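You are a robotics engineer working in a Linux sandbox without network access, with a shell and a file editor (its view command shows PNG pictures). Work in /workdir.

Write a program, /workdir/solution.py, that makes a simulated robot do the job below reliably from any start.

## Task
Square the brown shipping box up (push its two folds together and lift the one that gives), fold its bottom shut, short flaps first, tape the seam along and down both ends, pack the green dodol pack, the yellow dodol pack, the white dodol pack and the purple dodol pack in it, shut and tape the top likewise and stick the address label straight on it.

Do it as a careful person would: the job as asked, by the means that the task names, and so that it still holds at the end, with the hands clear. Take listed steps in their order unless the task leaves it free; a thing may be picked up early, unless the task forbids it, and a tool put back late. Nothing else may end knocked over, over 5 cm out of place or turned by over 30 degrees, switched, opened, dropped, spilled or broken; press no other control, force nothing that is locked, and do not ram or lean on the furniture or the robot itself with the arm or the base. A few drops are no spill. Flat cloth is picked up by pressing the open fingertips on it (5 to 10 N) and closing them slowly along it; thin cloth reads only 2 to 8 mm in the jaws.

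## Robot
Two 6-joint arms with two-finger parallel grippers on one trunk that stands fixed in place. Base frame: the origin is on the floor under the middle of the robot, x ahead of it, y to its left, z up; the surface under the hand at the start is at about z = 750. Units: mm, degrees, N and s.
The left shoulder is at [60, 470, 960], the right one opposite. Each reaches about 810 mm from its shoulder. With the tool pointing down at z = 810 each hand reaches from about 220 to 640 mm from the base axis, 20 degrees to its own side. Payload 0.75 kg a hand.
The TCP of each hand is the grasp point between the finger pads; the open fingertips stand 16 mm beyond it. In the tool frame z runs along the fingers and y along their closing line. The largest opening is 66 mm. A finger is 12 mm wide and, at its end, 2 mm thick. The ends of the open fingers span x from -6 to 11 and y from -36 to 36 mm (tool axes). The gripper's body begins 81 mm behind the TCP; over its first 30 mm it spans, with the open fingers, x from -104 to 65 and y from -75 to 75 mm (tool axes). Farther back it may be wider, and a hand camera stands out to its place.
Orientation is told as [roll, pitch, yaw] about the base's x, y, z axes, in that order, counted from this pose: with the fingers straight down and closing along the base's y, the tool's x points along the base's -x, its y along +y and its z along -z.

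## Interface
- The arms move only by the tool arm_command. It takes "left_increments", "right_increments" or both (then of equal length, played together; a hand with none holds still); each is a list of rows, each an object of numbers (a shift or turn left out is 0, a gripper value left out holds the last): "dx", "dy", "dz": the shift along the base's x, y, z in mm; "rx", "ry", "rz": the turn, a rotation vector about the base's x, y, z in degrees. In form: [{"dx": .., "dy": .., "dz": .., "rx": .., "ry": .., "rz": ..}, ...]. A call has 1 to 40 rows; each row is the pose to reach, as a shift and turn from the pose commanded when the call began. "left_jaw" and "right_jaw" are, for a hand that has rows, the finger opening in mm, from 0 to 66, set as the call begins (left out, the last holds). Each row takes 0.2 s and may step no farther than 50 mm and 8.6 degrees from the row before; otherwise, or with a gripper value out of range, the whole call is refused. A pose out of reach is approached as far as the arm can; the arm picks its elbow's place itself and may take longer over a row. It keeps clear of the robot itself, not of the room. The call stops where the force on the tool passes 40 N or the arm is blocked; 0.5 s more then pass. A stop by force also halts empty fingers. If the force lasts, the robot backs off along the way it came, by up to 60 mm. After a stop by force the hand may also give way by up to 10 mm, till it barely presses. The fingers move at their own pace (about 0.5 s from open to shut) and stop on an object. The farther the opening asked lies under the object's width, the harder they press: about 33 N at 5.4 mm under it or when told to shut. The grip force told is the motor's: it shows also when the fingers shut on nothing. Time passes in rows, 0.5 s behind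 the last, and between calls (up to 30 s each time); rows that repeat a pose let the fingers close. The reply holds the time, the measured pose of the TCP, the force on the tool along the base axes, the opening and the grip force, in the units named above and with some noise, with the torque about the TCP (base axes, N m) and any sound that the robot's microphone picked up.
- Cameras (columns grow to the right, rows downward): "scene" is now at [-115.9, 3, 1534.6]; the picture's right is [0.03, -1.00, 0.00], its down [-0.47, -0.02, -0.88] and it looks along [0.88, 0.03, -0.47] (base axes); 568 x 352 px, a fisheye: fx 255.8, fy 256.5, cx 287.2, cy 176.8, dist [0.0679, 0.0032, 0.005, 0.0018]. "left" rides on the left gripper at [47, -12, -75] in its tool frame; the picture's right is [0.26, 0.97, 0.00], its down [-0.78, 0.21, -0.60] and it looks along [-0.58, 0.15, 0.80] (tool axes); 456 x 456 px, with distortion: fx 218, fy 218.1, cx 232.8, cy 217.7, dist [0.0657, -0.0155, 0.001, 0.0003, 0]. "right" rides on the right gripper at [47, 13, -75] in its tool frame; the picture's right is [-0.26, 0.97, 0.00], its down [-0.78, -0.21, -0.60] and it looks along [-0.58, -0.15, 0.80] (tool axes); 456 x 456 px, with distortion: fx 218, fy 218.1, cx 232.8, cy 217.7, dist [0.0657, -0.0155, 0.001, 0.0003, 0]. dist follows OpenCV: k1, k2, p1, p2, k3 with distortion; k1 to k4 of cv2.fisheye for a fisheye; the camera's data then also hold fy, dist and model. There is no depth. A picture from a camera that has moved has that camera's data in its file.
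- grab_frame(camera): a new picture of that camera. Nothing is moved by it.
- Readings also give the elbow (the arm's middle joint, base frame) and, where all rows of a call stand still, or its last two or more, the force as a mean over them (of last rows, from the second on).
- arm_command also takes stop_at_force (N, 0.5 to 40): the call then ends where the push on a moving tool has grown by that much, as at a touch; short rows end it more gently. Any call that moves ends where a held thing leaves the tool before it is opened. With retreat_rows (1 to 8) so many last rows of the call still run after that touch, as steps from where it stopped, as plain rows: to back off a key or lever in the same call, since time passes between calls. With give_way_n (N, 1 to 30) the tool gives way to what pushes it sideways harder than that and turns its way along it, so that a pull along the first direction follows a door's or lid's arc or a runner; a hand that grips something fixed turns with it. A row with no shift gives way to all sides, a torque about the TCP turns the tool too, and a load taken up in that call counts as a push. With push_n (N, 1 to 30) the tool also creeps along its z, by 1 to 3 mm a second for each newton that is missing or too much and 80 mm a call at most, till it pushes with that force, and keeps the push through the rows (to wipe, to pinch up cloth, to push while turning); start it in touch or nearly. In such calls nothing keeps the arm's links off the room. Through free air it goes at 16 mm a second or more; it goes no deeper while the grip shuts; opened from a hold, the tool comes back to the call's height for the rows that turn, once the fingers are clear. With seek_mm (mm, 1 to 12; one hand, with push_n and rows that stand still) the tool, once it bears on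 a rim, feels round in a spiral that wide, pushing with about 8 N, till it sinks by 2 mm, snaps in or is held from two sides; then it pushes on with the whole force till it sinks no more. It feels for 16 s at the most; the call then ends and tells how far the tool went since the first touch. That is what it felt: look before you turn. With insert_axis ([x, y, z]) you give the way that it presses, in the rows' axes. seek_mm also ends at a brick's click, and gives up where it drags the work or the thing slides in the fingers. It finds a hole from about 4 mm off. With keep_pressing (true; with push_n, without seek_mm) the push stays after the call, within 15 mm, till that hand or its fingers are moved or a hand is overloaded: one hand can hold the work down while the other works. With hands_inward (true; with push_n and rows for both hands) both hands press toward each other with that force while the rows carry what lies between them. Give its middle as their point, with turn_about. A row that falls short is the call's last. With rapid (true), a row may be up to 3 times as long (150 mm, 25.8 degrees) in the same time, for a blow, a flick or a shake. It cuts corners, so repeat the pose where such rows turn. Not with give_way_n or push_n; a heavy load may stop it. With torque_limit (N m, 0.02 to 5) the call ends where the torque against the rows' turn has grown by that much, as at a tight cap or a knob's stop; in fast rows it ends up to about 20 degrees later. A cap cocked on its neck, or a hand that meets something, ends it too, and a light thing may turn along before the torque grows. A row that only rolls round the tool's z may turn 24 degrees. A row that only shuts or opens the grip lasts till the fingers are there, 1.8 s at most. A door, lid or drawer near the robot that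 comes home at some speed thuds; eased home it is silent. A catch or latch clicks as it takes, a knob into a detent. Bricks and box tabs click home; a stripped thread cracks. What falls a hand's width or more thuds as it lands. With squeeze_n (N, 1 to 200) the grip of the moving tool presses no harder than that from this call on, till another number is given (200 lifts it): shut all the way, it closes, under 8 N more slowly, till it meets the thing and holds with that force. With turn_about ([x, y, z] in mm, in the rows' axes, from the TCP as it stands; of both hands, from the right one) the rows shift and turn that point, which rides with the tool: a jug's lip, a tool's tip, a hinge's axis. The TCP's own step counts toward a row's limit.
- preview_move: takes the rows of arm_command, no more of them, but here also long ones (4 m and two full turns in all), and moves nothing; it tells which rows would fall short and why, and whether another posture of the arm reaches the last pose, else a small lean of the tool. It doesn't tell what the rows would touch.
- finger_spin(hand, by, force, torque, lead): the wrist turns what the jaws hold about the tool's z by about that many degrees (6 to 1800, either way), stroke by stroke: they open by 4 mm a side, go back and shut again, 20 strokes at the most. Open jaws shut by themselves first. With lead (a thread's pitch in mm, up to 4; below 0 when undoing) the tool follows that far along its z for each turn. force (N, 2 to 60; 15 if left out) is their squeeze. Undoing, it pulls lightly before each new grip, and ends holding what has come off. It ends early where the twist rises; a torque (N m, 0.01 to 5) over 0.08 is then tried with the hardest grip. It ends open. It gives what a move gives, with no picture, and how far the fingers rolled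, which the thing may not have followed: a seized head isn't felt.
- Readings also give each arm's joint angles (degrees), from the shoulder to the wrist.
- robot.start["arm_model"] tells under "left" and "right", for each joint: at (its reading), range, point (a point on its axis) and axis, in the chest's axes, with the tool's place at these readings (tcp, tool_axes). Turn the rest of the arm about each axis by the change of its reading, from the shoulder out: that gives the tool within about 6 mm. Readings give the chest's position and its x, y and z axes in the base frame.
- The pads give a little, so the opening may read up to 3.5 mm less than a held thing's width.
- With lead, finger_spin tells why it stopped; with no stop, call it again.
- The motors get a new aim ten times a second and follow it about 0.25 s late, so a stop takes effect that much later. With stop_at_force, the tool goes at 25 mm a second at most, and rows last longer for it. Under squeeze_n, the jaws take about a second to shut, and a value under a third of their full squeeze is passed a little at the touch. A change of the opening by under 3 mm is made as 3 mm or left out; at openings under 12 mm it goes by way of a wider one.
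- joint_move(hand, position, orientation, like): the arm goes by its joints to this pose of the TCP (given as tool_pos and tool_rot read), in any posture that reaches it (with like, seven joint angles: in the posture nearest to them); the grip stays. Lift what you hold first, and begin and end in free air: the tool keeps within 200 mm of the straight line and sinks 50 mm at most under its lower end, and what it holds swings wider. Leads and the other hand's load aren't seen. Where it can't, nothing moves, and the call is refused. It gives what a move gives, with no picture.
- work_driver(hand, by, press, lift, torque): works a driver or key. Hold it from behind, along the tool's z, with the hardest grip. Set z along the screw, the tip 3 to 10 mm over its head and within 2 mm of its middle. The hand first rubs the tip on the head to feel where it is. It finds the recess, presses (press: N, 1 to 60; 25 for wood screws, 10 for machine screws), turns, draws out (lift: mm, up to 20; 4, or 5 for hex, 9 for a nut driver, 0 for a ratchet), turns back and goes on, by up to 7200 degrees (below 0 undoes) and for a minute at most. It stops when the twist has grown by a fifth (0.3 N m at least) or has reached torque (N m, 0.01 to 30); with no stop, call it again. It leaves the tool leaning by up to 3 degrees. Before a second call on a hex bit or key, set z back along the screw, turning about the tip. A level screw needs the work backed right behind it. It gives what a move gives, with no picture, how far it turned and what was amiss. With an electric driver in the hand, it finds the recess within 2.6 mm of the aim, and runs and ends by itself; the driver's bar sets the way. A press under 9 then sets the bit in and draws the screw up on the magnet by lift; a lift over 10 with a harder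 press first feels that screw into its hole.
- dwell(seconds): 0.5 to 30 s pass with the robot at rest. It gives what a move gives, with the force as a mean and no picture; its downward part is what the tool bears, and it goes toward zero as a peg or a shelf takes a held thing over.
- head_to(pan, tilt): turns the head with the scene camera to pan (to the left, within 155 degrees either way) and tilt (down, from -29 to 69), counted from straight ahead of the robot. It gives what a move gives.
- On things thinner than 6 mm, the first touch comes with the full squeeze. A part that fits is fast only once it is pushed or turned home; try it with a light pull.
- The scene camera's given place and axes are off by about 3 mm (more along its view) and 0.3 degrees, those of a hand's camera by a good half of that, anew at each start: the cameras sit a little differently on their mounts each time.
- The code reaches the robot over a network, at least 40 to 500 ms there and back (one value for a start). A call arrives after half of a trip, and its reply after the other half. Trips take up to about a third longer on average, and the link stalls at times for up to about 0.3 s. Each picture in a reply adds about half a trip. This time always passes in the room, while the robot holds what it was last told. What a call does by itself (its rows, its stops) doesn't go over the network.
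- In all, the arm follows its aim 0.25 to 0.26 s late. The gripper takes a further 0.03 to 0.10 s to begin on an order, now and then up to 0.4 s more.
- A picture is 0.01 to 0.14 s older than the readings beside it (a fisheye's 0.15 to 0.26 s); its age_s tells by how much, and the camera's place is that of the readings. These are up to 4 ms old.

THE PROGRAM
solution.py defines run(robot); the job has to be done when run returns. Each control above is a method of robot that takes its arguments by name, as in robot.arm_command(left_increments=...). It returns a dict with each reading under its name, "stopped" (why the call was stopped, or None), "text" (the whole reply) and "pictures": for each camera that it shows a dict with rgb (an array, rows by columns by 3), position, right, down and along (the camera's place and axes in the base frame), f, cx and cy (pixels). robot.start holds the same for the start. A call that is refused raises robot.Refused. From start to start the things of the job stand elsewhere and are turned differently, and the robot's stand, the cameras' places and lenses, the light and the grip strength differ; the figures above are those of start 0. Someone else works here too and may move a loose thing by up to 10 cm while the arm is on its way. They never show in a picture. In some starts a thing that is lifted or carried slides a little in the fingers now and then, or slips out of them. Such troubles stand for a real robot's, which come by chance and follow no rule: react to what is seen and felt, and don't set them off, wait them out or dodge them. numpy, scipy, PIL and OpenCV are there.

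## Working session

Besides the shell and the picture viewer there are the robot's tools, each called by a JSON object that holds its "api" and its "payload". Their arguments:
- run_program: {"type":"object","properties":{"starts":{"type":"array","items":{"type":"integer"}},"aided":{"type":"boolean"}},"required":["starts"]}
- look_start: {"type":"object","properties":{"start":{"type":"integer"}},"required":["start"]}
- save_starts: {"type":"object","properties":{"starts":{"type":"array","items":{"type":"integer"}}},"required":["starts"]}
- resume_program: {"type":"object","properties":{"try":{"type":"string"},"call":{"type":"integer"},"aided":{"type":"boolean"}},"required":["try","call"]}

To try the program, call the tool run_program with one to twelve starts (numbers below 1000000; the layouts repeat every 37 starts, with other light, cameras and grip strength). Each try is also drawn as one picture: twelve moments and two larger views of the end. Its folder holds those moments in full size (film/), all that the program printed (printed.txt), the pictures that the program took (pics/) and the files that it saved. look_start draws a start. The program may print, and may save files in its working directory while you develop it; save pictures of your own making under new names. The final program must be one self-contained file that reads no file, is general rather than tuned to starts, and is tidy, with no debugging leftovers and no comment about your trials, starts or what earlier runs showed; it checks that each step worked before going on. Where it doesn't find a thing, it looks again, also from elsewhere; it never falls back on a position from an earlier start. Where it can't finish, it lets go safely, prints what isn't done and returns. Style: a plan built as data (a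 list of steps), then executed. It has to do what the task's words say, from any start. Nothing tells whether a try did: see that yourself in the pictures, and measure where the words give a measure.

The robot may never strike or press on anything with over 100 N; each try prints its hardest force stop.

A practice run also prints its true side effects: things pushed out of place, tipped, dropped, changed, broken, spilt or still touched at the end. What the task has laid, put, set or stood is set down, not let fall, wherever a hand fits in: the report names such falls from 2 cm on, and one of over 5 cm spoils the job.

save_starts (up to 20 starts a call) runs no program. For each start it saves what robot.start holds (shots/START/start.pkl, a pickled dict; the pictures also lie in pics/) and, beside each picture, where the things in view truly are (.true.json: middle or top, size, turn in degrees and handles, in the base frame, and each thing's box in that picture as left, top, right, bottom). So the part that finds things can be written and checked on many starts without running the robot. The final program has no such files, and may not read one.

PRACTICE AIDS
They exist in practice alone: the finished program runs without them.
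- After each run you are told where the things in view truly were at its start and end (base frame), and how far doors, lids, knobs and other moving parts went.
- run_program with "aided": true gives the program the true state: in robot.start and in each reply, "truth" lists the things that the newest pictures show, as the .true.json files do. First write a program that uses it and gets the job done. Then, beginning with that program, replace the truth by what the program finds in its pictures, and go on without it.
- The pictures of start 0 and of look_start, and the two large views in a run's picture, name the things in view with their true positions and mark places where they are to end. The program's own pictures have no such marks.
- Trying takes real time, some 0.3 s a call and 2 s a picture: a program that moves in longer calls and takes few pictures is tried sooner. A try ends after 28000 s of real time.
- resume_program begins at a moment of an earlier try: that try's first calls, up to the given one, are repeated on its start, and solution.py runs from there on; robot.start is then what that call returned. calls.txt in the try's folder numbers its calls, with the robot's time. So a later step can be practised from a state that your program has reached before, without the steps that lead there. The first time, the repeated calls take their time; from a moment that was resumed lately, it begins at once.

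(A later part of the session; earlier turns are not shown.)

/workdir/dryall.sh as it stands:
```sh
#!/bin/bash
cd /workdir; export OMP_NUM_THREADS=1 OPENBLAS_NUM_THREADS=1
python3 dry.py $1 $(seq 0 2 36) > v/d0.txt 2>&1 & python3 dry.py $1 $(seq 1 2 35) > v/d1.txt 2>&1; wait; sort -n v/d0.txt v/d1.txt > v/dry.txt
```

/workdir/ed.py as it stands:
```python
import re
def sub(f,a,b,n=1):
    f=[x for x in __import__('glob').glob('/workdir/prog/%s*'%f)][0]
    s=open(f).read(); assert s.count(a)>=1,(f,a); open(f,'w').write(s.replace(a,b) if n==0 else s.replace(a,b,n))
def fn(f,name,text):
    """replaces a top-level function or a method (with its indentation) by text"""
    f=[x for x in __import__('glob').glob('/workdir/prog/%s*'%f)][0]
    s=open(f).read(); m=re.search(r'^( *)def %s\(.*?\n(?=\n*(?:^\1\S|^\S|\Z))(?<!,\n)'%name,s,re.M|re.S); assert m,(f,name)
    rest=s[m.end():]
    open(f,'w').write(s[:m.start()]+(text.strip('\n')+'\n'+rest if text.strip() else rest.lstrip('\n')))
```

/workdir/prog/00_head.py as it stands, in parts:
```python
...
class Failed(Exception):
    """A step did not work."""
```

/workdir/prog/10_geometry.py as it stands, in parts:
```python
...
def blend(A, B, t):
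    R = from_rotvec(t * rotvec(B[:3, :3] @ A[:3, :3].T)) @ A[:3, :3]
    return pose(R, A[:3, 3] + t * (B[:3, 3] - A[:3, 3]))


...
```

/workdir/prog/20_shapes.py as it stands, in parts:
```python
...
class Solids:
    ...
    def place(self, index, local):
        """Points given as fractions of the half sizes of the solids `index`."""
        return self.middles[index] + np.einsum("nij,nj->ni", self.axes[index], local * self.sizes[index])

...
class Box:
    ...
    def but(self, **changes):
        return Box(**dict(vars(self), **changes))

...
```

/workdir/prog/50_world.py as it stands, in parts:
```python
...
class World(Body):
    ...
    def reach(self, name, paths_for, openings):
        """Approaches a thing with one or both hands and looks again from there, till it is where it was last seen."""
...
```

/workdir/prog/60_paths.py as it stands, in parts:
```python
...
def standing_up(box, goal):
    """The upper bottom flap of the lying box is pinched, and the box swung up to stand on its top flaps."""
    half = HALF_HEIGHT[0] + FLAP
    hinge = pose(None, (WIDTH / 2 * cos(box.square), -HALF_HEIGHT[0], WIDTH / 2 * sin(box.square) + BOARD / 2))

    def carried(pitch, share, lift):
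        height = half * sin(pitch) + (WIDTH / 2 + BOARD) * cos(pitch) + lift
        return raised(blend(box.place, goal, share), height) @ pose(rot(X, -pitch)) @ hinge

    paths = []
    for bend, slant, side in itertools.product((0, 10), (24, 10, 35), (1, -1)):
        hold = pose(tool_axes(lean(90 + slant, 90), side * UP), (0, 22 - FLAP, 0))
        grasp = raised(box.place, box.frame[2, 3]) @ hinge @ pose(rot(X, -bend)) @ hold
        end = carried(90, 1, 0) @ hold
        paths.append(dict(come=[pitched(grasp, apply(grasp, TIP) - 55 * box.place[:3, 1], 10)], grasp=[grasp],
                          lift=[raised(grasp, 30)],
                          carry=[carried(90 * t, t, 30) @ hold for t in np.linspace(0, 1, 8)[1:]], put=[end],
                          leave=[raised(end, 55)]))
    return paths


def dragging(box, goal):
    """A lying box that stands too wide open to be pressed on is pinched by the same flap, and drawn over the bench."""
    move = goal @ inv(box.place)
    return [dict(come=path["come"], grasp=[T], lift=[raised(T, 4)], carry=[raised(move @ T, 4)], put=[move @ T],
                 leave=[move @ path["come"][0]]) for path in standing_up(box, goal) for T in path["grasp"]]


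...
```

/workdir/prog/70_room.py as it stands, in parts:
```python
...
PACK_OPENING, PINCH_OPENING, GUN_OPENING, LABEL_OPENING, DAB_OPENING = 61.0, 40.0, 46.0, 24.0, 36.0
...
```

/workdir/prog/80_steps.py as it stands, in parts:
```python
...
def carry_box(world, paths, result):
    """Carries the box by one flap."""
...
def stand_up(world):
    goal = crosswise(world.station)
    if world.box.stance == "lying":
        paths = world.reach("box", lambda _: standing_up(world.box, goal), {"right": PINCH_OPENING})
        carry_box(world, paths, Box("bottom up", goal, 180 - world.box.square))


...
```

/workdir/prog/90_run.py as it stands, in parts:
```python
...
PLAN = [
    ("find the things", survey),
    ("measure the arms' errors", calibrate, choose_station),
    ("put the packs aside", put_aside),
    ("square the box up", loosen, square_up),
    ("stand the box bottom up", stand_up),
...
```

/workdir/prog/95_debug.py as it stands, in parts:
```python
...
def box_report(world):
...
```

```bash
cd /workdir && sed -n 1,135p prog/80_steps.py; cat prog/90_run.py; cat prog/00_head.py
```

```text
# ---------------------------------------------------------------- the steps

def close_in(world, name, hand, grasp):
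    """Brings the open fingers round a pack, and draws back if it is no longer where it was."""
    arm = world[hand]
    for by_feel in (False, False, True):
        paths = world.reach(name, lambda _: taking_pack(world.places[name], grasp), {hand: PACK_OPENING})
        for legs in (("come", "near"), ("grasp",)):
            world.play(paths, *legs, step=12)
            if gap(arm.T, arm.aim)[0] > 9 or not (by_feel or world.in_place(name, world.look(hand))):
                break
        else:
            return paths
        world.play(paths, "near", "come", step=12)
    raise Failed(f"cannot get the fingers round the {name} pack")


def take_pack(world, name, hand, grasp):
    world.rest(OTHER[hand])
    paths = close_in(world, name, hand, grasp)
    width = world.grip(hand, 0, squeeze=12)
    if np.abs(PACK_SIZE[1:] - 1 - width).min() > 4:
        raise Failed(f"the {name} pack is not square between the fingers")
    world[hand].hold(name, inv(grasp))
    world.play(paths, "lift", step=12)
    if on_its_side(world[hand]):
        raise Failed(f"the {name} pack lies on its side")


def on_its_side(arm):
    return arm.width < PACK_SIZE[1:].mean()


def release_pack(world, paths):
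    (hand,) = paths
    for leg, step in (("come", 15), ("enter", 15), ("put", 5)):
        if not world[hand].has_hold:
            raise Failed(f"the {world[hand].holds} pack has slipped")
        world.play(paths, leg, step=step)
    world.grip(hand, min(world[hand].width + 14.5, WIDE_OPEN))
    world[hand].hold(None)
    world.play(paths, "leave", step=20)


def put_pack(world, hand, place):
    arm, name = world[hand], world[hand].holds
    putting = tipping_pack if on_its_side(arm) else putting_pack
    paths = {hand: world.approach(hand, putting(place, inv(arm.in_hand)), but=name)}
    world.places[name] = place
    release_pack(world, paths)
    world.find(name, world.look(hand))


def slide(world, name, paths_for, opening):
    """Slides a thing under the fingertips of the hands in `paths_for`."""
    world.rest(*(hand for hand in SIDE if hand not in paths_for))
    paths = world.reach(name, lambda hand: paths_for[hand](world.place_of(name)), dict.fromkeys(paths_for, opening))
    world.play(paths, "come")
    world.play(paths, "press", "draw", step=6, turn=2)
    world.play(paths, "leave", step=10)


def slide_pack(world, name, goal):
    paths_for = functools.partial(sliding, goal=goal, spots=[PACK_SIZE * UP], force=8)
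    hand = world.handy(paths_for(world.places[name]), 15.0, name)
    slide(world, name, {hand: paths_for}, 15.0)
    world.places[name] = goal
    world.find(name, world.look(hand))


def slide_box(world, goal, paths_for):
    slide(world, "box", {hand: functools.partial(paths, goal=goal) for hand, paths in paths_for.items()}, WIDE_OPEN)
    world.box.place = goal
    world.rest(*SIDE)
    world.find_box()


def put_aside(world, *names):
    """Takes the named packs, or all that lie on the bench, to free waiting places."""
    names = list(names) or [name for name in PACK_COLOURS if world.places[name][2, 3] < DECK_Z - 1]
    grasps = [pack_grasp(tilt, ahead) for ahead in (0, -18, 18) for tilt in (10, 25, 40)]
    for spare in [world.caution] + [0] * 9:
        if not names:
            return world.rest(*SIDE)
        if move := plan_taking(world, names, grasps,
                               lambda hand, grasp: putting_pack(waiting_place(world, hand), grasp), spare):
            name, hand, grasp = move
            take_pack(world, name, hand, grasp)
            put_pack(world, hand, waiting_place(world, hand))
            names.remove(name)
        else:
            name = min(names, key=lambda name: world.places[name][0, 3])
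            slide_pack(world, name, freer_place(world, name))
    raise Failed("the packs cannot be put aside")


def turn_box(world, goal):
    """Brings the open box to a place, unless it is there."""
    for _ in range(3):
        if alike(world.box.place, goal, 14, 4):
            return
        paths = world.reach("box", lambda _: turning(world.box, goal), {"right": PINCH_OPENING})
        carry_box(world, paths, world.box.but(place=goal))
    raise Failed("the box does not stay where it is put")


def carry_box(world, paths, result):
    """Carries the box by one flap."""
    world.box_may_be = [world.box, result]
    world.play(paths, "come", "grasp", step=12)
    if not 0.5 < world.grip("right", 0) < 8:
        raise Failed("the flap is not between the fingers")
    world.play(paths, "lift", step=8)
    world.play(paths, "carry", step=15, turn=5)
    world.play(paths, "put", step=6)
    world.box = result
    world.grip("right", PINCH_OPENING)
    world.play(paths, "leave", step=15)
    world.find_box(world.look("scene"))


def lay_out(world):
    """Brings the lying box to where it can be squared up; gives the shift that it needs meanwhile."""
    for spare in [world.caution] + [0] * 6:
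        if (shift := squaring_shift(world, world.box, spare)) is not None:
            return shift
        goal = next_place(world)
        if world.box.square < AGAPE:
            slide_box(world, goal, sliders(world, world.box.place, goal))
        else:
            paths = world.reach("box", lambda _: dragging(world.box, goal), {"right": PINCH_OPENING})
            carry_box(world, paths, world.box.but(place=goal))
    raise Failed("the box does not stay where it is put")


# ---------------------------------------------------------------- the plan

# Each step is a task and its actions. A step that goes wrong is begun anew, from what the cameras then show.
PLAN = [
    ("find the things", survey),
    ("measure the arms' errors", calibrate, choose_station),
    ("put the packs aside", put_aside),
    ("square the box up", loosen, square_up),
    ("stand the box bottom up", stand_up),
    ("fold the bottom's short flaps", fold_short_flaps),
    ("shut and tape the bottom", shut_long_flaps, tape, return_gun, check_tape),
    ("turn the box over", turn_over),
    ("open the top wide", open_wide),
    *[(f"pack the {name} pack", functools.partial(pack, name=name)) for name in PACK_COLOURS],
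    ("shut and tape the top", shut_top, tape, return_gun, check_tape),
    ("lay the label on the lid", take_label, lay_label),
    ("press the label down", press_label),
]
ATTEMPTS = 8


def carry_out(world, task, actions):
    """Tries a step till it has worked; tells whether it has."""
    world.box_may_be = []
    for attempt in range(ATTEMPTS):
        try:
            world.attempt = attempt
            if attempt:
                take_stock(world)
            for action in actions:
                action(world)
            return True
        except Failed as trouble:
            print(f"Trying to {task}: {trouble}.")
    return False


def run(robot):
    world = World(robot)
    for number, (task, *actions) in enumerate(PLAN):
        if not carry_out(world, task, actions):
            with contextlib.suppress(Failed):
                let_go(world)
            print("Not done:", "; ".join(task for task, *_ in PLAN[number:]))
            return
    print("The box is packed, taped and labelled.")
"""Squares a flat shipping box up, shuts and tapes its bottom, packs it, shuts and tapes its top and labels it."""

import contextlib
import functools
import itertools
import math
import re

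import cv2
import numpy as np
from scipy.spatial.transform import Rotation


class Failed(Exception):
    """A step did not work."""
```

```bash
cd /workdir && cat prog/50_world.py
```

```text
# ---------------------------------------------------------------- what the robot knows of the bench

WHOLE_BENCH, WHOLE_DECK, BENCH_DEPTH = (vec(490, -150, BENCH_Z), 560.0), (vec(0, 0, DECK_Z), 360.0), 460.0
MAP_PITCH = 3.0
BENCH_MAP = np.stack(np.meshgrid(np.arange(180, 740, MAP_PITCH), np.arange(-750, 500, MAP_PITCH), BENCH_Z,
                                 indexing="ij"), -1)[:, :, 0]
HEAD = {"pan": -12, "tilt": 52}
YAWS = dict({colour: np.arange(0, 180, 15) for colour in PACK_COLOURS},
            feeder=np.arange(-60, 61, 12), gun=np.arange(-180, 180, 12))


class World(Body):
    """The robot with its cameras, and where it last saw the things."""

    def __init__(self, robot):
        super().__init__(robot)
        start = {camera: View(picture) for camera, picture in robot.start["pictures"].items()}
        self.gains = {camera: view.gains for camera, view in start.items()}
        self.in_tool = {hand: inv(self[hand].read_T) @ start[hand].T for hand in SIDE}
        self.head_mount = np.eye(4)
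        self.box, self.box_may_be, self.places, self.shapes, self.guns_place = None, [], {}, dict(SHAPES), None
        self.attempt, self.taped = 0, None
        self.near_edge, self.bare, self.bench, self.walls, self.station = None, None, BENCH, STAND, None

    @property
    def room(self):
        return self.walls + self.bench

    @property
    def bounds(self):
        """The room for work in which the fingertips may touch the bench."""
        return self.walls + BENCH.grown(-12)

    @property
    def caution(self):
        """Every other new try asks for room and reach to spare, so that it does not just repeat the last one."""
        return 0 if self.attempt % 2 else min(3 * self.attempt, 12)

    def look(self, camera):
        view = View(self.robot.grab_frame(camera=camera)["pictures"][camera], self.gains[camera])
        self.gains[camera], view.camera, view.given = view.gains, camera, view.T
        if camera in SIDE:
            view.read_q = self[camera].solve_reading(view.given @ inv(self.in_tool[camera]), self[camera].read_q)
        self.place_camera(view)
        view.hidden = (view.covered(self["left"].solids() + self["right"].solids()) > 0.1).astype(np.float32)
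        return view

    def place_camera(self, view):
        if view.camera in SIDE:
            arm = self[view.camera]
            view.T = arm.tool(view.read_q + arm.offsets) @ self.in_tool[arm.hand] @ arm.mount
        else:
            view.T = view.given @ self.head_mount

    def things(self, *but):
        """The solids of all things that stand on the bench, but for the named ones."""
        solids = self.box.solids() if self.box and "box" not in but else NOTHING
        for name, place in self.places.items():
            if name not in but + (self["left"].holds, self["right"].holds):
                solids = solids + self.shapes[name].at(place)
        return solids

    def go_to(self, hand, goal):
        arm, other = self[hand], self[OTHER[hand]]
        if arm.clearance([goal], arm.points(), other.solids()) < 6:
            if other.push.any() or other.holds:
                raise Failed("the hands are in each other's way")
            self.rest(other.hand)
        self.travel(hand, goal, self.things() + self.room)

    def rest(self, *hands):
        for hand in hands:
            if np.abs(self[hand].aim_q - REST).max() > 5:
                self.go_to(hand, REST)

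    def viewpoint(self, hand, target, distance, side=None):
        """The nearest posture from which a hand's camera looks down on a point; from that side, if one is given."""
        arm, found = self[hand], []
        tilts, side = ((25, 40, 55), arm.shoulder - target) if side is None else ((42, 52, 32), side)
        obstacles = self.things() + self.room + self[OTHER[hand]].solids()
        for tilt, aside, roll in itertools.product(tilts, (0, -25, 25, -50, 50), (0, 60, -60, 120, -120, 180)):
            eye = target + lean(atan(side[1], side[0]) + aside, 180 - tilt) * distance
            for q in arm.postures(camera_pose(arm, eye, target, roll)):
                if joint_margin(q) > 6 and arm.clearance([q], arm.points(), obstacles) > 26:
                    found.append((15 * tilts.index(tilt) + abs(aside) / 2 + np.abs(q - arm.q).sum() / 8, q))
        if not found:
            raise Failed(f"the {hand} camera cannot get a view of {target.round()}")
        return min(found, key=lambda pair: pair[0])[1]

    def look_at(self, hand, *where):
        self.go_to(hand, self.viewpoint(hand, *where))
        return self.look(hand)

    def viewings(self, near, views):
        """The given pictures; then one with the free arms out of the way; then one from a hand."""
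        yield views or [self.look("scene")]
        free = [hand for hand in SIDE if not self[hand].push.any()]
        self.rest(*free)
        yield [self.look("scene")]
        for hand in sorted(free, key=lambda h: norm(self[h].shoulder - near))[:1]:
            yield [self.look_at(hand, near, 380)]

    def seek(self, name, guesses, views):
        """Finds a thing near its last place, else anywhere. A guess is a shape, its looseness, last place and yaws.

        Gives the number of the guess that fits best, the place and the changes of its creases.
        """
        last = guesses[0][2]
        anywhere = [WHOLE_BENCH] + [WHOLE_DECK] * (name in PACK_COLOURS)
        # Paper looks much like the white pack, so that is first sought among the other packs.
        if name == "white" and last is None:
            anywhere.insert(0, (np.mean([self.places[c][:3, 3] for c in PACK_COLOURS if c != name], 0), 240.0))
        areas = anywhere if last is None else [None]
        for views in self.viewings(WHOLE_BENCH[0] if last is None else last[:3, 3], views):
            for area in areas:
                found = [locate(views, shaped, loose, area or (place[:3, 3], 130.0), yaws, self.things(name), self.room)
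                         for shaped, loose, place, yaws in guesses]
                best = int(np.argmax([score for score, *_ in found]))
                if found[best][0]:
                    return best, *found[best][1:]
            areas = [None] * (last is not None) + anywhere
        raise Failed(f"cannot find the {name}")

    def find(self, name, *views, like=()):
        """Finds a thing in its last shape, or in one of the given ones."""
        shapes = list(like) or [self.shapes[name]]
        guesses = [(lambda _, shape=shape: shape, np.zeros(0), self.places.get(name), YAWS[name]) for shape in shapes]
        best, self.places[name], _ = self.seek(name, guesses, views)
        self.shapes[name] = shapes[best]

    def in_place(self, name, view):
        """Whether a pack, flat or on its side, still lies where it was last seen."""
        place, known = self.places[name], view.covered(self.things(name))
        found = [option for stance in (np.eye(4), ON_ITS_SIDE)
                 for option in search(view, SHAPES[name].at(stance), place[:3, 3], 60,
                                      yaw_of(place) + np.arange(-40, 41, 8), known, self.room)]
        score, T = max(found, key=lambda option: option[0], default=(0, place))
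        off = inv(place) @ T
        return score > 0.35 and (np.abs([*off[:2, 3], wrap(yaw_of(off), 180)]) < (20, 12, 12)).all()

    def find_box(self, *views, like=()):
        """Finds the box as it was last, or like one of the given ones, and measures its loose creases."""
        boxes = list(like) or [self.box]
        guesses = [(lambda change, box=box: box.bent(change).shape(), box.looseness, box.place,
                    np.arange(-45, 46, 9) + (-90 if box.place is None else yaw_of(box.place))) for box in boxes]
        best, place, change = self.seek("box", guesses, views)
        self.box = boxes[best].bent(change).but(place=place)
        return self.box

    def find_in_hand(self, hand, *views):
        """Measures how a held thing has slid and pivoted between the fingers."""
        arm, found = self[hand], []
        for doubt, guess in ((0, np.zeros(6)), (0.05, vec(0, -8, 0, 0, 0, 6)), (0.05, vec(0, 8, 0, 0, 0, -6))):
            numbers, counts = fit_edges(views, lambda p: arm.held.at(arm.T @ small_move(p)), guess,
                                        (1.5, 8, 1.5, 5, 1, 5), self.things() + self.room, (12, 8, 4, 2))
            found.append((counts[:, 1].sum() / max(counts[:, 0].sum(), 30) - doubt, numbers))
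        fit, numbers = max(found, key=lambda option: option[0])
        if fit < 0.3:
            raise Failed(f"cannot see how the {arm.holds} lies in the hand")
        arm.hold(arm.holds, small_move(numbers) @ arm.in_hand)

    def follow_box(self):
        """Measures how far the box has shifted under the held gun, if enough of it shows."""
        arm, box = self["right"], self.box

        def model(p):
            return arm.held.at(arm.T @ small_move(p[:6])) + box.shape().at(slid(box.place, p[6:]))

        numbers, counts = fit_edges([self.look("scene"), self.look("right")], model, np.zeros(9),
                                    (4, 6, 4, 3, 2, 3, 5, 5, 2), self.things("box") + self.room, (12, 8, 4, 2))
        if (counts[:, 1] >= np.maximum(0.3 * counts[:, 0], (20, 0))).all():
            box.place = slid(box.place, numbers[6:])

    def handy(self, paths, opening, name):
        """A hand that has room and reach for one of these paths."""
        for needed, hand in itertools.product((15, 4), ("right", "left")):
            if self[hand].best_path(paths, hand_points(opening), self.things(name) + self.bounds, needed):
                return hand
        raise Failed(f"neither hand has room and reach at the {name}")

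    def approach(self, hand, paths, opening=None, but="box", also=NOTHING):
        """Takes a hand to the start of the best path, unless it is near there, and gives that path."""
        arm = self[hand]
        points = hand_points(arm.opening if opening is None else opening)
        found = arm.best_path(paths, points, self.things(but) + self.bounds + also, 1)
        if not found:
            raise Failed(f"the {hand} hand has no room or no reach at the {but}")
        path, q = found
        if opening is not None and abs(arm.opening - opening) > 2:
            self.grip(hand, opening)
        if gap(arm.aim, arm.tool(q))[0] > 18 or np.abs(q - arm.aim_q).max() > 25:
            self.go_to(hand, q)
        return path

    def place_of(self, name):
        return self.box.place if name == "box" else self.places[name]

    def reach(self, name, paths_for, openings):
        """Approaches a thing with one or both hands and looks again from there, till it is where it was last seen."""
        stayed = False
        for _ in range(7):
            paths = {hand: self.approach(hand, paths_for(hand), opening, name) for hand, opening in openings.items()}
            if stayed:
                return paths
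            before, views = self.place_of(name), [self.look(hand) for hand in openings]
            if name == "box":
                self.find_box(self.look("scene"), *views)
            else:
                self.find(name, *views)
            stayed = alike(before, self.place_of(name), 8, 4)
        raise Failed(f"cannot keep track of the {name}")

    def find_bench(self, view):
        """Maps where the bench is bare, or bears one of the known things, and finds its near edge."""
        known = cv2.dilate(view.covered(self.things()), np.ones((5, 5)))
        blue, known = (sample(image, view.project(BENCH_MAP)) > 0.5 for image in (view.likeness("bench"), known))
        if blue.mean() < 0.1:
            raise Failed("cannot see the bench")
        x, y = BENCH_MAP[..., 0], BENCH_MAP[..., 1]
        self.near_edge, left_edge = x[blue.mean(1) > 0.25].min(), y[:, blue.mean(0) > 0.2].max()
        bare = cv2.medianBlur(np.uint8(blue | known), 5) * (x > self.near_edge) * (y < left_edge)
        self.bare = cv2.distanceTransform(bare, cv2.DIST_L2, 5) * MAP_PITCH
        self.bench = block("bench", (self.near_edge, -1500, 700), (1200, left_edge, BENCH_Z))
        self.walls = STAND + block("wall", (self.near_edge + BENCH_DEPTH, -1500, 700), (1200, 900, 1100))

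    def bare_round(self, points):
        """How far round each point the bench is free of unknown things."""
        return sample(self.bare, (points - BENCH_MAP[0, 0])[..., 1::-1] / MAP_PITCH)


def survey(world):
    """Takes the arms out of the way and finds all things."""
    world.call("head_to", **HEAD)
    for hand in SIDE:
        world.swing(hand, world[hand].q)
        world.travel(hand, REST, world.room + block("unknown", (220, -900, 700), (800, 600, 840)))
    view = world.look("scene")
    world.find_bench(view)
    world.find_box(view, like=[Box("lying", None, square=2.0)])
    for name in ("feeder", "gun", "green", "purple", "yellow", "white"):
        world.find(name, view)


def calibration_postures(world, arm, count):
    """Postures as unlike each other as can be from which a hand's camera sees the flat box."""
    rng, found, target = np.random.default_rng(1), [], world.box.place[:3, 3]
    obstacles, points = world.things() + world.room, hand_points(WIDE_OPEN)
    for _ in range(1500):
        eye = rng.uniform((200, -120, 950), (600, 420, 1200)) * (1, SIDE[arm.hand], 1)
        if 290 < norm(eye - target) < 600 and unit(eye - target)[2] > 0.5:
            found += [q for q in arm.postures(camera_pose(arm, eye, target, rng.uniform(-180, 180)))[:1]
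                      if joint_margin(q) > 8 and q[4] > 20 and abs(q[3]) < 110
                      and arm.clearance([q], points, obstacles) > 55]
    chosen = found[:1]
    while 0 < len(chosen) < count:
        chosen.append(max(found, key=lambda q: min(norm((q - c) * (2, 2, 2, 1, 1.5, 0.5)) for c in chosen)))
    return sorted(chosen, key=lambda q: q[5])


def fit_calibration(world, views):
    """Fits the arms' errors, the cameras' mounts and the things' places to the outlines in all pictures."""
    shapes = [world.box.shape()] + [world.shapes[name] for name in world.places]
    places = [world.box.place] + list(world.places.values())
    arm_spread = [1, 1, 1, 1.5, 1.5, 1.5] + [2.5] * 3 + [0.17, 0.17, 0.17, 1.7, 1.7, 3.5]
    spread = np.r_[0.3, 0.3, 0.3, 3, 3, 6, arm_spread * 2, [10, 10, 2] * len(places)]

    def cameras(numbers):
        world.head_mount = small_move(numbers[:6])
        for arm, own in zip(world.arms.values(), numbers[6:36].reshape(2, -1)):
            arm.adjust(own[:6], own[6:9], small_move(own[9:]))
        for view in views:
            world.place_camera(view)

    def moved(numbers):
        return [slid(place, own) for place, own in zip(places, numbers[36:].reshape(-1, 3))]

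    def model(numbers):
        return sum((shape.at(place) for shape, place in zip(shapes, moved(numbers))), NOTHING)

    numbers, _ = fit_edges(views, lambda p: shapes[0].at(moved(p)[0]), np.zeros(39), spread[:39],
                           world.things("box") + world.bench, (40, 20, 10, 5), cameras)
    numbers, counts = fit_edges(views, model, np.zeros(len(spread)), spread, world.bench, (6, 3, 1.5), cameras,
                                np.r_[numbers, np.tile(numbers[36:], len(places) - 1)])
    world.box.place, *others = moved(numbers)
    world.places = dict(zip(world.places, others))
    return counts[:, 1] / np.maximum(counts[:, 0], 1)


def calibrate(world):
    """Measures how far the arms and cameras truly lie from their readings."""
    world.rest(*SIDE)
    views = [world.look("scene")]
    world.find_box(*views)
    for hand in SIDE:
        for q in calibration_postures(world, world[hand], 8):
            world.go_to(hand, q)
            views.append(world.look(hand))
        world.rest(hand)
    views.append(world.look("scene"))
    fits = fit_calibration(world, views)
    if np.sort(fits)[2] < 0.5 or min(fits[0], fits[-1]) < 0.6:
        raise Failed("the pictures of the flat box do not agree")
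    world.find_bench(views[-1])
```

```bash
cd /workdir && cat > /tmp/e.py <<'EOF'
from ed import *
sub('60', "(0, 10), (24, 10, 35), (1, -1))", "(0, 10), (24, 17, 10, 35, 42), (1, -1))")
sub('80', '''def lay_out(world):''', '''def drag_box(world, goal):
    paths = world.reach("box", lambda _: dragging(world.box, goal), {"right": PINCH_OPENING})
    carry_box(world, paths, world.box.but(place=goal))


def lay_out(world):''')
sub('80', '''        else:
            paths = world.reach("box", lambda _: dragging(world.box, goal), {"right": PINCH_OPENING})
            carry_box(world, paths, world.box.but(place=goal))
    raise Failed("the box does not stay where it is put")''', '''        else:
            drag_box(world, goal)
    raise Failed("the box does not stay where it is put")''')
sub('80', '''    if world.box.stance == "lying":
        paths = world.reach("box", lambda _: standing_up(''', '''    if world.box.stance == "lying":
        if world.caution:
            drag_box(world, blend(world.box.place, goal, 0.3))
        paths = world.reach("box", lambda _: standing_up(''')
sub('50', "rng, found, target = np.random.default_rng(1), [], world.box.place[:3, 3]", "rng, found, target = np.random.default_rng(1 + world.attempt), [], world.box.place[:3, 3]")
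EOF
PYTHONPATH=. python3 /tmp/e.py && diff -r old/prog116 prog; cat dry.py | head -80; ls runs | tail -15
```

```text
diff -r old/prog116/50_world.py prog/50_world.py
246c246
<     rng, found, target = np.random.default_rng(1), [], world.box.place[:3, 3]
---
>     rng, found, target = np.random.default_rng(1 + world.attempt), [], world.box.place[:3, 3]
diff -r old/prog116/60_paths.py prog/60_paths.py
101c101
<     for bend, slant, side in itertools.product((0, 10), (24, 10, 35), (1, -1)):
---
>     for bend, slant, side in itertools.product((0, 10), (24, 17, 10, 35, 42), (1, -1)):
diff -r old/prog116/80_steps.py prog/80_steps.py
121a122,126
> def drag_box(world, goal):
>     paths = world.reach("box", lambda _: dragging(world.box, goal), {"right": PINCH_OPENING})
>     carry_box(world, paths, world.box.but(place=goal))
> 
> 
131,132c136
<             paths = world.reach("box", lambda _: dragging(world.box, goal), {"right": PINCH_OPENING})
<             carry_box(world, paths, world.box.but(place=goal))
---
>             drag_box(world, goal)
184a189,190
>         if world.caution:
>             drag_box(world, blend(world.box.place, goal, 0.3))
#!/usr/bin/env python3
# dry.py STARTS...: runs the plan on a purely kinematic robot; things are where the program takes them to be
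import sys; sys.path.insert(0,'/workdir')
import warnings; warnings.simplefilter("ignore")
import dev
from dev import *
exec(compile(open('/workdir/prog/90_run.py').read(),'90_run.py','exec'),vars(dev))
class Fake:
    class Refused(Exception): pass
    def __init__(s,n):
        r=pickle.load(open('/workdir/shots/%d/start.pkl'%n,'rb'))
        s.state=dict(r,stopped=None,text=''); s.start=dict(s.state); s.calls=0
        A={h:Arm(h,r) for h in SIDE}; s.C={h:Chain(h) for h in SIDE}
        s.T={h:A[h].read_T for h in SIDE}; s.q={h:A[h].read_q for h in SIDE}; s.world=None
    def out(s,dt):
        s.state['time_s']+=dt; s.calls+=1
        for h in SIDE:
            q=s.world[h].aim_q; T=s.C[h].tool(q)
            s.state[h+'_tool_pos']=list(T[:3,3]); s.state[h+'_tool_rot']=list(Rotation.from_matrix(T[:3,:3]@TOOL_DOWN).as_euler('xyz',degrees=True)); s.state[h+'_joint angles']=list(np.insert(q,2,0))
        return dict(s.state)
    def arm_command(s,**a):
        for h in SIDE:
            if h+'_jaw' in a:
                f=sys._getframe(5).f_code.co_name
                s.state[h+'_gripper_width']=a[h+'_jaw'] or {'take_pack':47.4,'take_gun':21.7,'carry_box':3}.get(f,0)
        return s.out(0.7+0.2*max(len(a.get(h+'_increments',[])) for h in SIDE))
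    def joint_move(s,**a): return s.out(2)
    def head_to(s,**a): return s.out(1)
    def dwell(s,seconds): return s.out(seconds)
class Blind(World):
    def look(s,c): return None
    def find(s,name,*v): return s.places[name]
    def find_box(s,*v,like=()):
        if like: s.box=like[0]
        return s.box
    def find_in_hand(s,*a): pass
    def follow_box(s): pass
    def call(s,name,**a):
        r=super().call(name,**a)
        if sys._getframe(3).f_code.co_name=='listening': s.sounds+=['rip']
        return r
    def in_place(s,*a): return True
dev.tape_shows=lambda *a: True; dev.share_of=lambda *a: 1.0; dev.fit_edges=lambda v,m,g,*a: (g,np.array([[50,50]]))
def table(n):
    L=layout(n); t=things(n)
    f=L['feeder'][:3,3]; ys=[L[c][1,3] for c in PACK_COLOURS]
    return TABLES.get(n%37,(230 if L['flat'][0,3]<465 else 278, max(ys)+50))
TABLES=json.load(open('/workdir/tables.json')) if os.path.exists('/workdir/tables.json') else {}
TABLES={int(k):v for k,v in TABLES.items()}
def world_for(n,seed=None):
    L=layout(n); near,left=table(n)[:2]
    if 'gun' not in L: g=table(n)[2:]; L['gun']=level(g[0],g[1],750,g[2])
    f=Fake(n%37); w=Blind(f); f.world=w
    for h in SIDE: w.swing(h,REST)
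    w.box=Box('lying',L.pop('flat'),2.0); w.places=L; w.near_edge=near
    x,y=BENCH_MAP[...,0],BENCH_MAP[...,1]; g=L['gun']
    bare=np.uint8((x>near)&(y<left)&(y>g[1,3]-(70))&(x<near+440))
    w.bare=cv2.distanceTransform(bare,cv2.DIST_L2,5)*MAP_PITCH
    w.walls=STAND+block("wall",(near+BENCH_DEPTH,-1500,700),(1200,900,1100))
    return w
if __name__=='__main__':
    log=[]
    def wrapf(name,fmt):
        g=getattr(dev,name)
        def h(*a,**k): log.append(fmt(*a,**k)); return g(*a,**k)
        setattr(dev,name,h)
    P=lambda T:'%.0f,%.0f,%.0f'%(T[0,3],T[1,3],yaw_of(T))
    wrapf('put_pack',lambda w,h,p:'%s:%s'%(h[0],w[h].holds[0]))
    pl=dev.plan_labelling
    def pl2(w,b,s):
        r=pl(w,b,s)
        if r and not s: log.append('label %s %.0f %+.0f'%(r[0],atan(r[1][1,2],r[1][0,2]),r[1][2,1]))
        return r
    dev.plan_labelling=pl2
    wrapf('slide_pack',lambda w,n,g:'slide %s %s>%s'%(n,P(w.places[n]),P(g)))
    wrapf('slide_box',lambda w,g,p:'%s %s>%s'%(''.join(h[0] for h in p).upper(),P(w.box.place),P(g)))
    args=sys.argv[1:]; upto=None
    if args[0].startswith('-'): upto=int(args.pop(0)[1:])
    for n in (range(37) if args==['all'] else map(int,args)):
        w=world_for(n); log.clear(); t=time.time()
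114_start58
115_start58
116_start58
117_start61
117_start62
117_start63
117_start64
117_start65
117_start66
117_start67
117_start68
117_start69
117_start70
117_start71
117_start72
```

```bash
cd /workdir && cat bd.sh; cat prog/96_devrun.py; sed -n 1,120p prog/95_debug.py; ls runs/117_start67; tail -30 runs/117_start67/printed.txt
```

```text
#!/bin/bash
# dev build: bd.sh FIRST UPTO [run whose state FIRST is loaded] [extra file]
cd /workdir
{ cat prog/[0-8]*.py prog/90_*.py prog/95_debug.py prog/96_devrun.py
  echo; echo "FIRST, UPTO, VERBOSE, TRIES = $1, $2, ${V:-1}, ${T:-2}"
  if [ -n "$3" ] && [ "$3" != - ]; then printf 'STATE = "/workdir/runs/%s/state%02d.pkl"\n' $3 ${S:-$1}; else echo "STATE = None"; fi
  [ -n "$4" ] && cat $4; } > solution.py
python3 -m py_compile solution.py && echo built; if [ -n "$3" ] && [ "$3" != - ]; then python3 at.py $3 ${S:-$1}; fi


def run(robot):
    world = World(Recorder(robot))
    if STATE:
        load_state(world, STATE)
        for arm in world.arms.values(): arm.read(world.reply)
    look = World.find_box
    def find_box(self, *a, **k):
        try: return look(self, *a, **k)
        finally:
            if VERBOSE: print("   ", len(RECORD) - 1, box_report(self))
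    World.find_box = find_box
    find = World.find
    def find_thing(self, name, *a, **k):
        find(self, name, *a, **k); T = self.places[name]; P = true_place(name)
        if VERBOSE and self.station is not None and P is not None and (norm(T[:2, 3] - P[:2, 3]) > 7 or abs(wrap(yaw_of(T) - yaw_of(P), 180)) > 3): print("   ", len(RECORD) - 1, name, place_error(T, P, 180))
        return T
    World.find = find_thing
    slide_ = slide_box
    def slide_noted(w, goal, paths):
        if VERBOSE: print("    slide", list(paths), "to %.0f %.0f %.0f" % (*goal[:2, 3], yaw_of(goal)))
        slide_(w, goal, paths)
    globals()["slide_box"] = slide_noted
    in_hand = World.find_in_hand
    def find_in_hand(self, hand, *a):
        H = self[hand].in_hand; in_hand(self, hand, *a); D = self[hand].in_hand @ inv(H)
        if VERBOSE: print("   ", len(RECORD) - 1, "in hand", self[hand].holds, rotvec(D[:3, :3]), D[:3, 3])
    World.find_in_hand = find_in_hand
    depth_ = roller_depth; seen = [None]
    def noted_depth(w):
        d = depth_(w); t = true_box()
        if seen[0] != len(RECORD) and re.search(r"heard:.*rip", w.reply["text"]):
            seen[0] = len(RECORD); T = ""
            if t and "red tape gun" in TRUTH:
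                lid = level(*t[0][:2, 3], t[0][2, 3] + 51.5, wrap(yaw_of(t[0]) + 26, 180) - 26); T = "T%.0f" % -apply(inv(lid) @ true_gun(w), (141, -48, 0))[2]
            print("[d%.0f%s]" % (d, T), end="")
        return d
    globals()["roller_depth"] = noted_depth
    in_place = World.in_place
    def noted_place(self, name, view):
        ok = in_place(self, name, view)
        if not ok: print("[%d %s moved]" % (len(RECORD) - 1, name[0]), end="")
        return ok
    World.in_place = noted_place
    try:
        if "before" in globals(): before(world)
        for index, (task, *actions) in list(enumerate(PLAN))[FIRST:UPTO]:
            t = time.process_time(); world.box_may_be = []
            for attempt in range(TRIES):
                try:
                    world.attempt = attempt
                    if attempt: take_stock(world)
                    for action in actions: action(world)
                    break
                except Failed as e:
                    print("FAILED %d@%d" % (index, len(RECORD) - 1), re.sub(r"stopped in |the force on the tool passed its limit |[(;] ?the (readings|commanded).*", "", str(e)), *["%s" % f.name for f in traceback.extract_tb(e.__traceback__)[1:3]], said(world)); save_state(world, 80 + index); world.sounds.clear()
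                    for c in ("scene", "left", "right"): world.look(c)
                    print("   ", box_report(world))
            else: return
            if VERBOSE: print(index, task, "call", len(RECORD) - 1, "t %.0f" % world.reply["time_s"], said(world))
            elif attempt or world.sounds or index == 15: print("%d@%d" % (index, len(RECORD) - 1), said(world), end="; ")
            world.sounds.clear(); save_state(world, index + 1)
        if "after" in globals(): after(world)
    except Exception: traceback.print_exc(file=sys.stdout)


# ---------------------------------------------------------------- development only
import pickle, sys, time, traceback, os
np.set_printoptions(precision=1, suppress=True, linewidth=200)
TRUTH, RECORD, OFFLINE = {}, [], False


class Recorder:
    def __init__(self, robot):
        self.robot, self.Refused, self.start = robot, robot.Refused, robot.start
        if len(robot.start.get("pictures", {})) < 3:
            self.start = dict(robot.start, pictures=pickle.load(open("/workdir/shots/0/start.pkl", "rb"))["pictures"])
            if "left_tool_pos" not in self.start: self.start = dict(robot.dwell(seconds=0.5), pictures=self.start["pictures"])
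        self.note("start", {}, self.start)

    def note(self, name, arguments, reply):
        TRUTH.update({x["name"].replace("brown shipping box", "box"): dict(x, call=len(RECORD)) for x in reply.get("truth", [])})
        if OFFLINE: RECORD.append(None); return
        r = dict(reply)
        r["pictures"] = {c: dict(p, rgb=cv2.imencode(".png", np.asarray(p["rgb"]))[1]) for c, p in reply.get("pictures", {}).items()}
        RECORD.append(None)
        with open("record.pkl", "ab") as f: pickle.dump((name, {k: v for k, v in arguments.items() if "increments" not in k}, r), f)

    def __getattr__(self, name):
        def call(**arguments):
            try: reply = getattr(self.robot, name)(**arguments)
            except self.Refused as e:
                self.note(name, arguments, {"refused": str(e)}); raise
            self.note(name, arguments, reply)
            return reply
        return call


def true_place(name):
    x = TRUTH.get({"gun": "red tape gun", "feeder": "address label"}.get(name, name + " dodol pack"))
    if x is None: return None
    if name == "feeder": return level(*x["centre"][:2], 825, x["yaw"] + 90) @ inv(LABEL_ON_FEEDER)
    return level(*x["centre"][:2], x["foot_top_z"][0], x["yaw"])


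def true_box():
    """pose of the box's own frame (z toward its top), its square angle and flaps, from the newest truth"""
    parts = {k: x for k, x in TRUTH.items() if k == "box" or k.startswith("box ") and "now" in x}
    if not parts: return None
    newest = max(x["call"] for x in parts.values())
    square = 2
    walls = [(x["call"], 180 - x["now"] if "back" in k else x["now"]) for k, x in parts.items() if "wall" in k]
    if walls: square = max(walls)[1]
    flaps = np.zeros((2, 4)); M = box_solids(square, OPEN, OPEN).middles; P, Q = [], []
    for w, n in enumerate(("front", "right", "back", "left")):
        x = parts.get("box %s wall" % n if w else "box")
        if x and x["call"] == newest: P.append(M[w]); Q.append(x["centre"])
        for e, s in ((0, -1), (1, 1)):
            x = parts.get("box %s %s flap" % (n, ("bottom", "top")[e]))
            if x: flaps[e, w] = x["now"]
            if x and x["call"] == newest: P.append(M[w] + UP * s * HALF_HEIGHT[w]); Q.append(x["pivot"])
    P, Q = np.array(P), np.array(Q, float)
    if len(P) < 3 or np.linalg.svd(P - P.mean(0))[1][1] < 20: return None
    R = Rotation.align_vectors(Q - Q.mean(0), P - P.mean(0))[0].as_matrix()
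    return pose(R, Q.mean(0) - R @ P.mean(0)), square, flaps


def place_error(A, B, period=360):
    return "-" if B is None else "%.1f %.1f %.1f" % (*(A[:2, 3] - B[:2, 3]), wrap(yaw_of(A) - yaw_of(B), period))


def box_report(world):
    t = true_box(); B = world.box
    if B is None: return ""
    s = "box %s %.0f %.0f %.0f sq %.0f %s" % (B.stance[0], *B.place[:2, 3], yaw_of(B.place), B.square, B.flaps.round().astype(int))
    if t is None: return s
    T, square, flaps = t; D = inv(B.middle) @ T; own = T[:3, :3].T @ B.middle[:3, :3]
    end = int(own[2, 2] > 0); N = np.array([-Y, -X, Y, X]); order = [int(np.argmax(N @ own @ n)) for n in N]
    e = inv(B.place)[:3, :3] @ (B.middle[:3, 3] - T[:3, 3])
    return s + " TRUE sq %.0f %s err %.1f %.1f %.1f yaw %.1f tilt %.0f" % (square, flaps[end][order].round().astype(int), *e, wrap(yaw_of(B.middle) - yaw_of(T), 180), acos(abs(D[2, 2]))) + (" low %s" % flaps[1 - end].round().astype(int) if np.abs(flaps[1 - end] - 90 * (B.stance == "upright")).max() > 4 else "")


def save_state(world, index):
    if OFFLINE: return
    state = {k: v for k, v in vars(world).items() if k not in ("robot", "reply")}
    with open("state%02d.pkl" % index, "wb") as f: Pickler(f).dump((len(RECORD), state, dict(TRUTH)))


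class Pickler(pickle.Pickler):
    def persistent_id(self, x):
        if isinstance(x, type) and x.__name__ in ("Arm", "Chain", "Box", "Solids", "View", "Layout"): return x.__name__


class Unpickler(pickle.Unpickler):
    def persistent_load(self, name): return globals()[name]


def load_state(world, path):
    with open(path, "rb") as f: calls, state, truth = Unpickler(f).load()
    vars(world).update(state); world.shapes["gun"] = next(g for g in GUN_STANCES if np.allclose(g.middles, world.shapes["gun"].middles)); TRUTH.update({k: dict(x, call=-1) for k, x in truth.items()})
    return calls




def true_gun(world):
    from scipy.optimize import least_squares
    x, arm = TRUTH["red tape gun"], world["right"]
    make = lambda p: arm.T @ small_move(p) @ arm.in_hand
    def res(p):
        G = make(p)
        return np.r_[G[:3, 3] - x["centre"], apply(G, (-93.6, -18, 0)) - x["handles"][0], acos(G[2, 2]) - x["tilt"], p[:3] * (0.3, 0, 0.3), p[3:] * 0.02]
    return make(least_squares(res, np.zeros(6)).x)


def tell_roller(world):
    R = world["right"]; t = true_box(); lid = world.box.lid
    if t: lid = level(*t[0][:2, 3], lid[2, 3], yaw_of(lid) + wrap(yaw_of(t[0]) - yaw_of(lid), 180))
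    G = inv(lid) @ true_gun(world); K = inv(world.box.lid) @ R.T @ R.in_hand
    print("k%.0f,%.0f" % tuple(apply(K, ROLLER)[[0, 2]]), "T%.0f,%.0f" % tuple(apply(G, (141, -48, 0))[[0, 2]]), said(world), end="|"); world.sounds.clear()


def said(world):
    return "".join({"rip": "r", "snap": "S"}.get(s, " " + s + " ") for s in world.sounds)
calls.txt
film
film.png
pics
printed.txt
solution.py
Trying to stand the box bottom up: the right hand has no room or no reach at the box.
Trying to stand the box bottom up: the right hand has no room or no reach at the box.
Trying to stand the box bottom up: the right hand has no room or no reach at the box.
Trying to stand the box bottom up: the right hand has no room or no reach at the box.
Trying to stand the box bottom up: the right hand has no room or no reach at the box.
Trying to stand the box bottom up: the right hand has no room or no reach at the box.
Trying to stand the box bottom up: the right hand has no room or no reach at the box.
Trying to stand the box bottom up: the right hand has no room or no reach at the box.
Not done: stand the box bottom up; fold the bottom's short flaps; shut and tape the bottom; turn the box over; open the top wide; pack the green pack; pack the yellow pack; pack the white pack; pack the purple pack; shut and tape the top; lay the label on the lid; press the label down
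```

```bash
cd /workdir && ./dryall.sh; grep -c . v/dry.txt; grep FAIL v/dry.txt; head -5 v/dry.txt
```

```text
37
0 st 385,-40 l:g l:y l:w l:p R 422,-262,-73>405,-220,-73 sq 398,-196,-73 label left -20 -1 t1234 cpu14
1 st 385,-40 l:g l:y l:w l:p R 435,-176,-102>435,-120,-102 sq 435,-120,-102 label left 0 +1 t1241 cpu10
2 st 385,-40 l:g l:y l:w l:p R 440,-277,-90>405,-260,-90 sq 405,-260,-90 R 385,-40,-26>385,-80,-26 label left -20 -1 t1270 cpu12
3 st 385,-40 l:g l:y l:w l:p R 490,-177,-90>450,-100,-90 sq 450,-100,-90 label left 0 +1 t1244 cpu13
4 st 385,-40 l:g l:y l:w l:p sq 490,-102,-90 label left 0 +1 t1222 cpu10
```

```bash
cd /workdir && cat > exp/drag.py <<'EOF'
def forced(world):
    if world.attempt == 0:
        world.attempt = 2
    stand_up(world)
    print(box_report(world))
PLAN[4] = (PLAN[4][0], forced)
EOF
V=0 T=4 ./bd.sh 0 6 - exp/drag.py
```

```text
built
```

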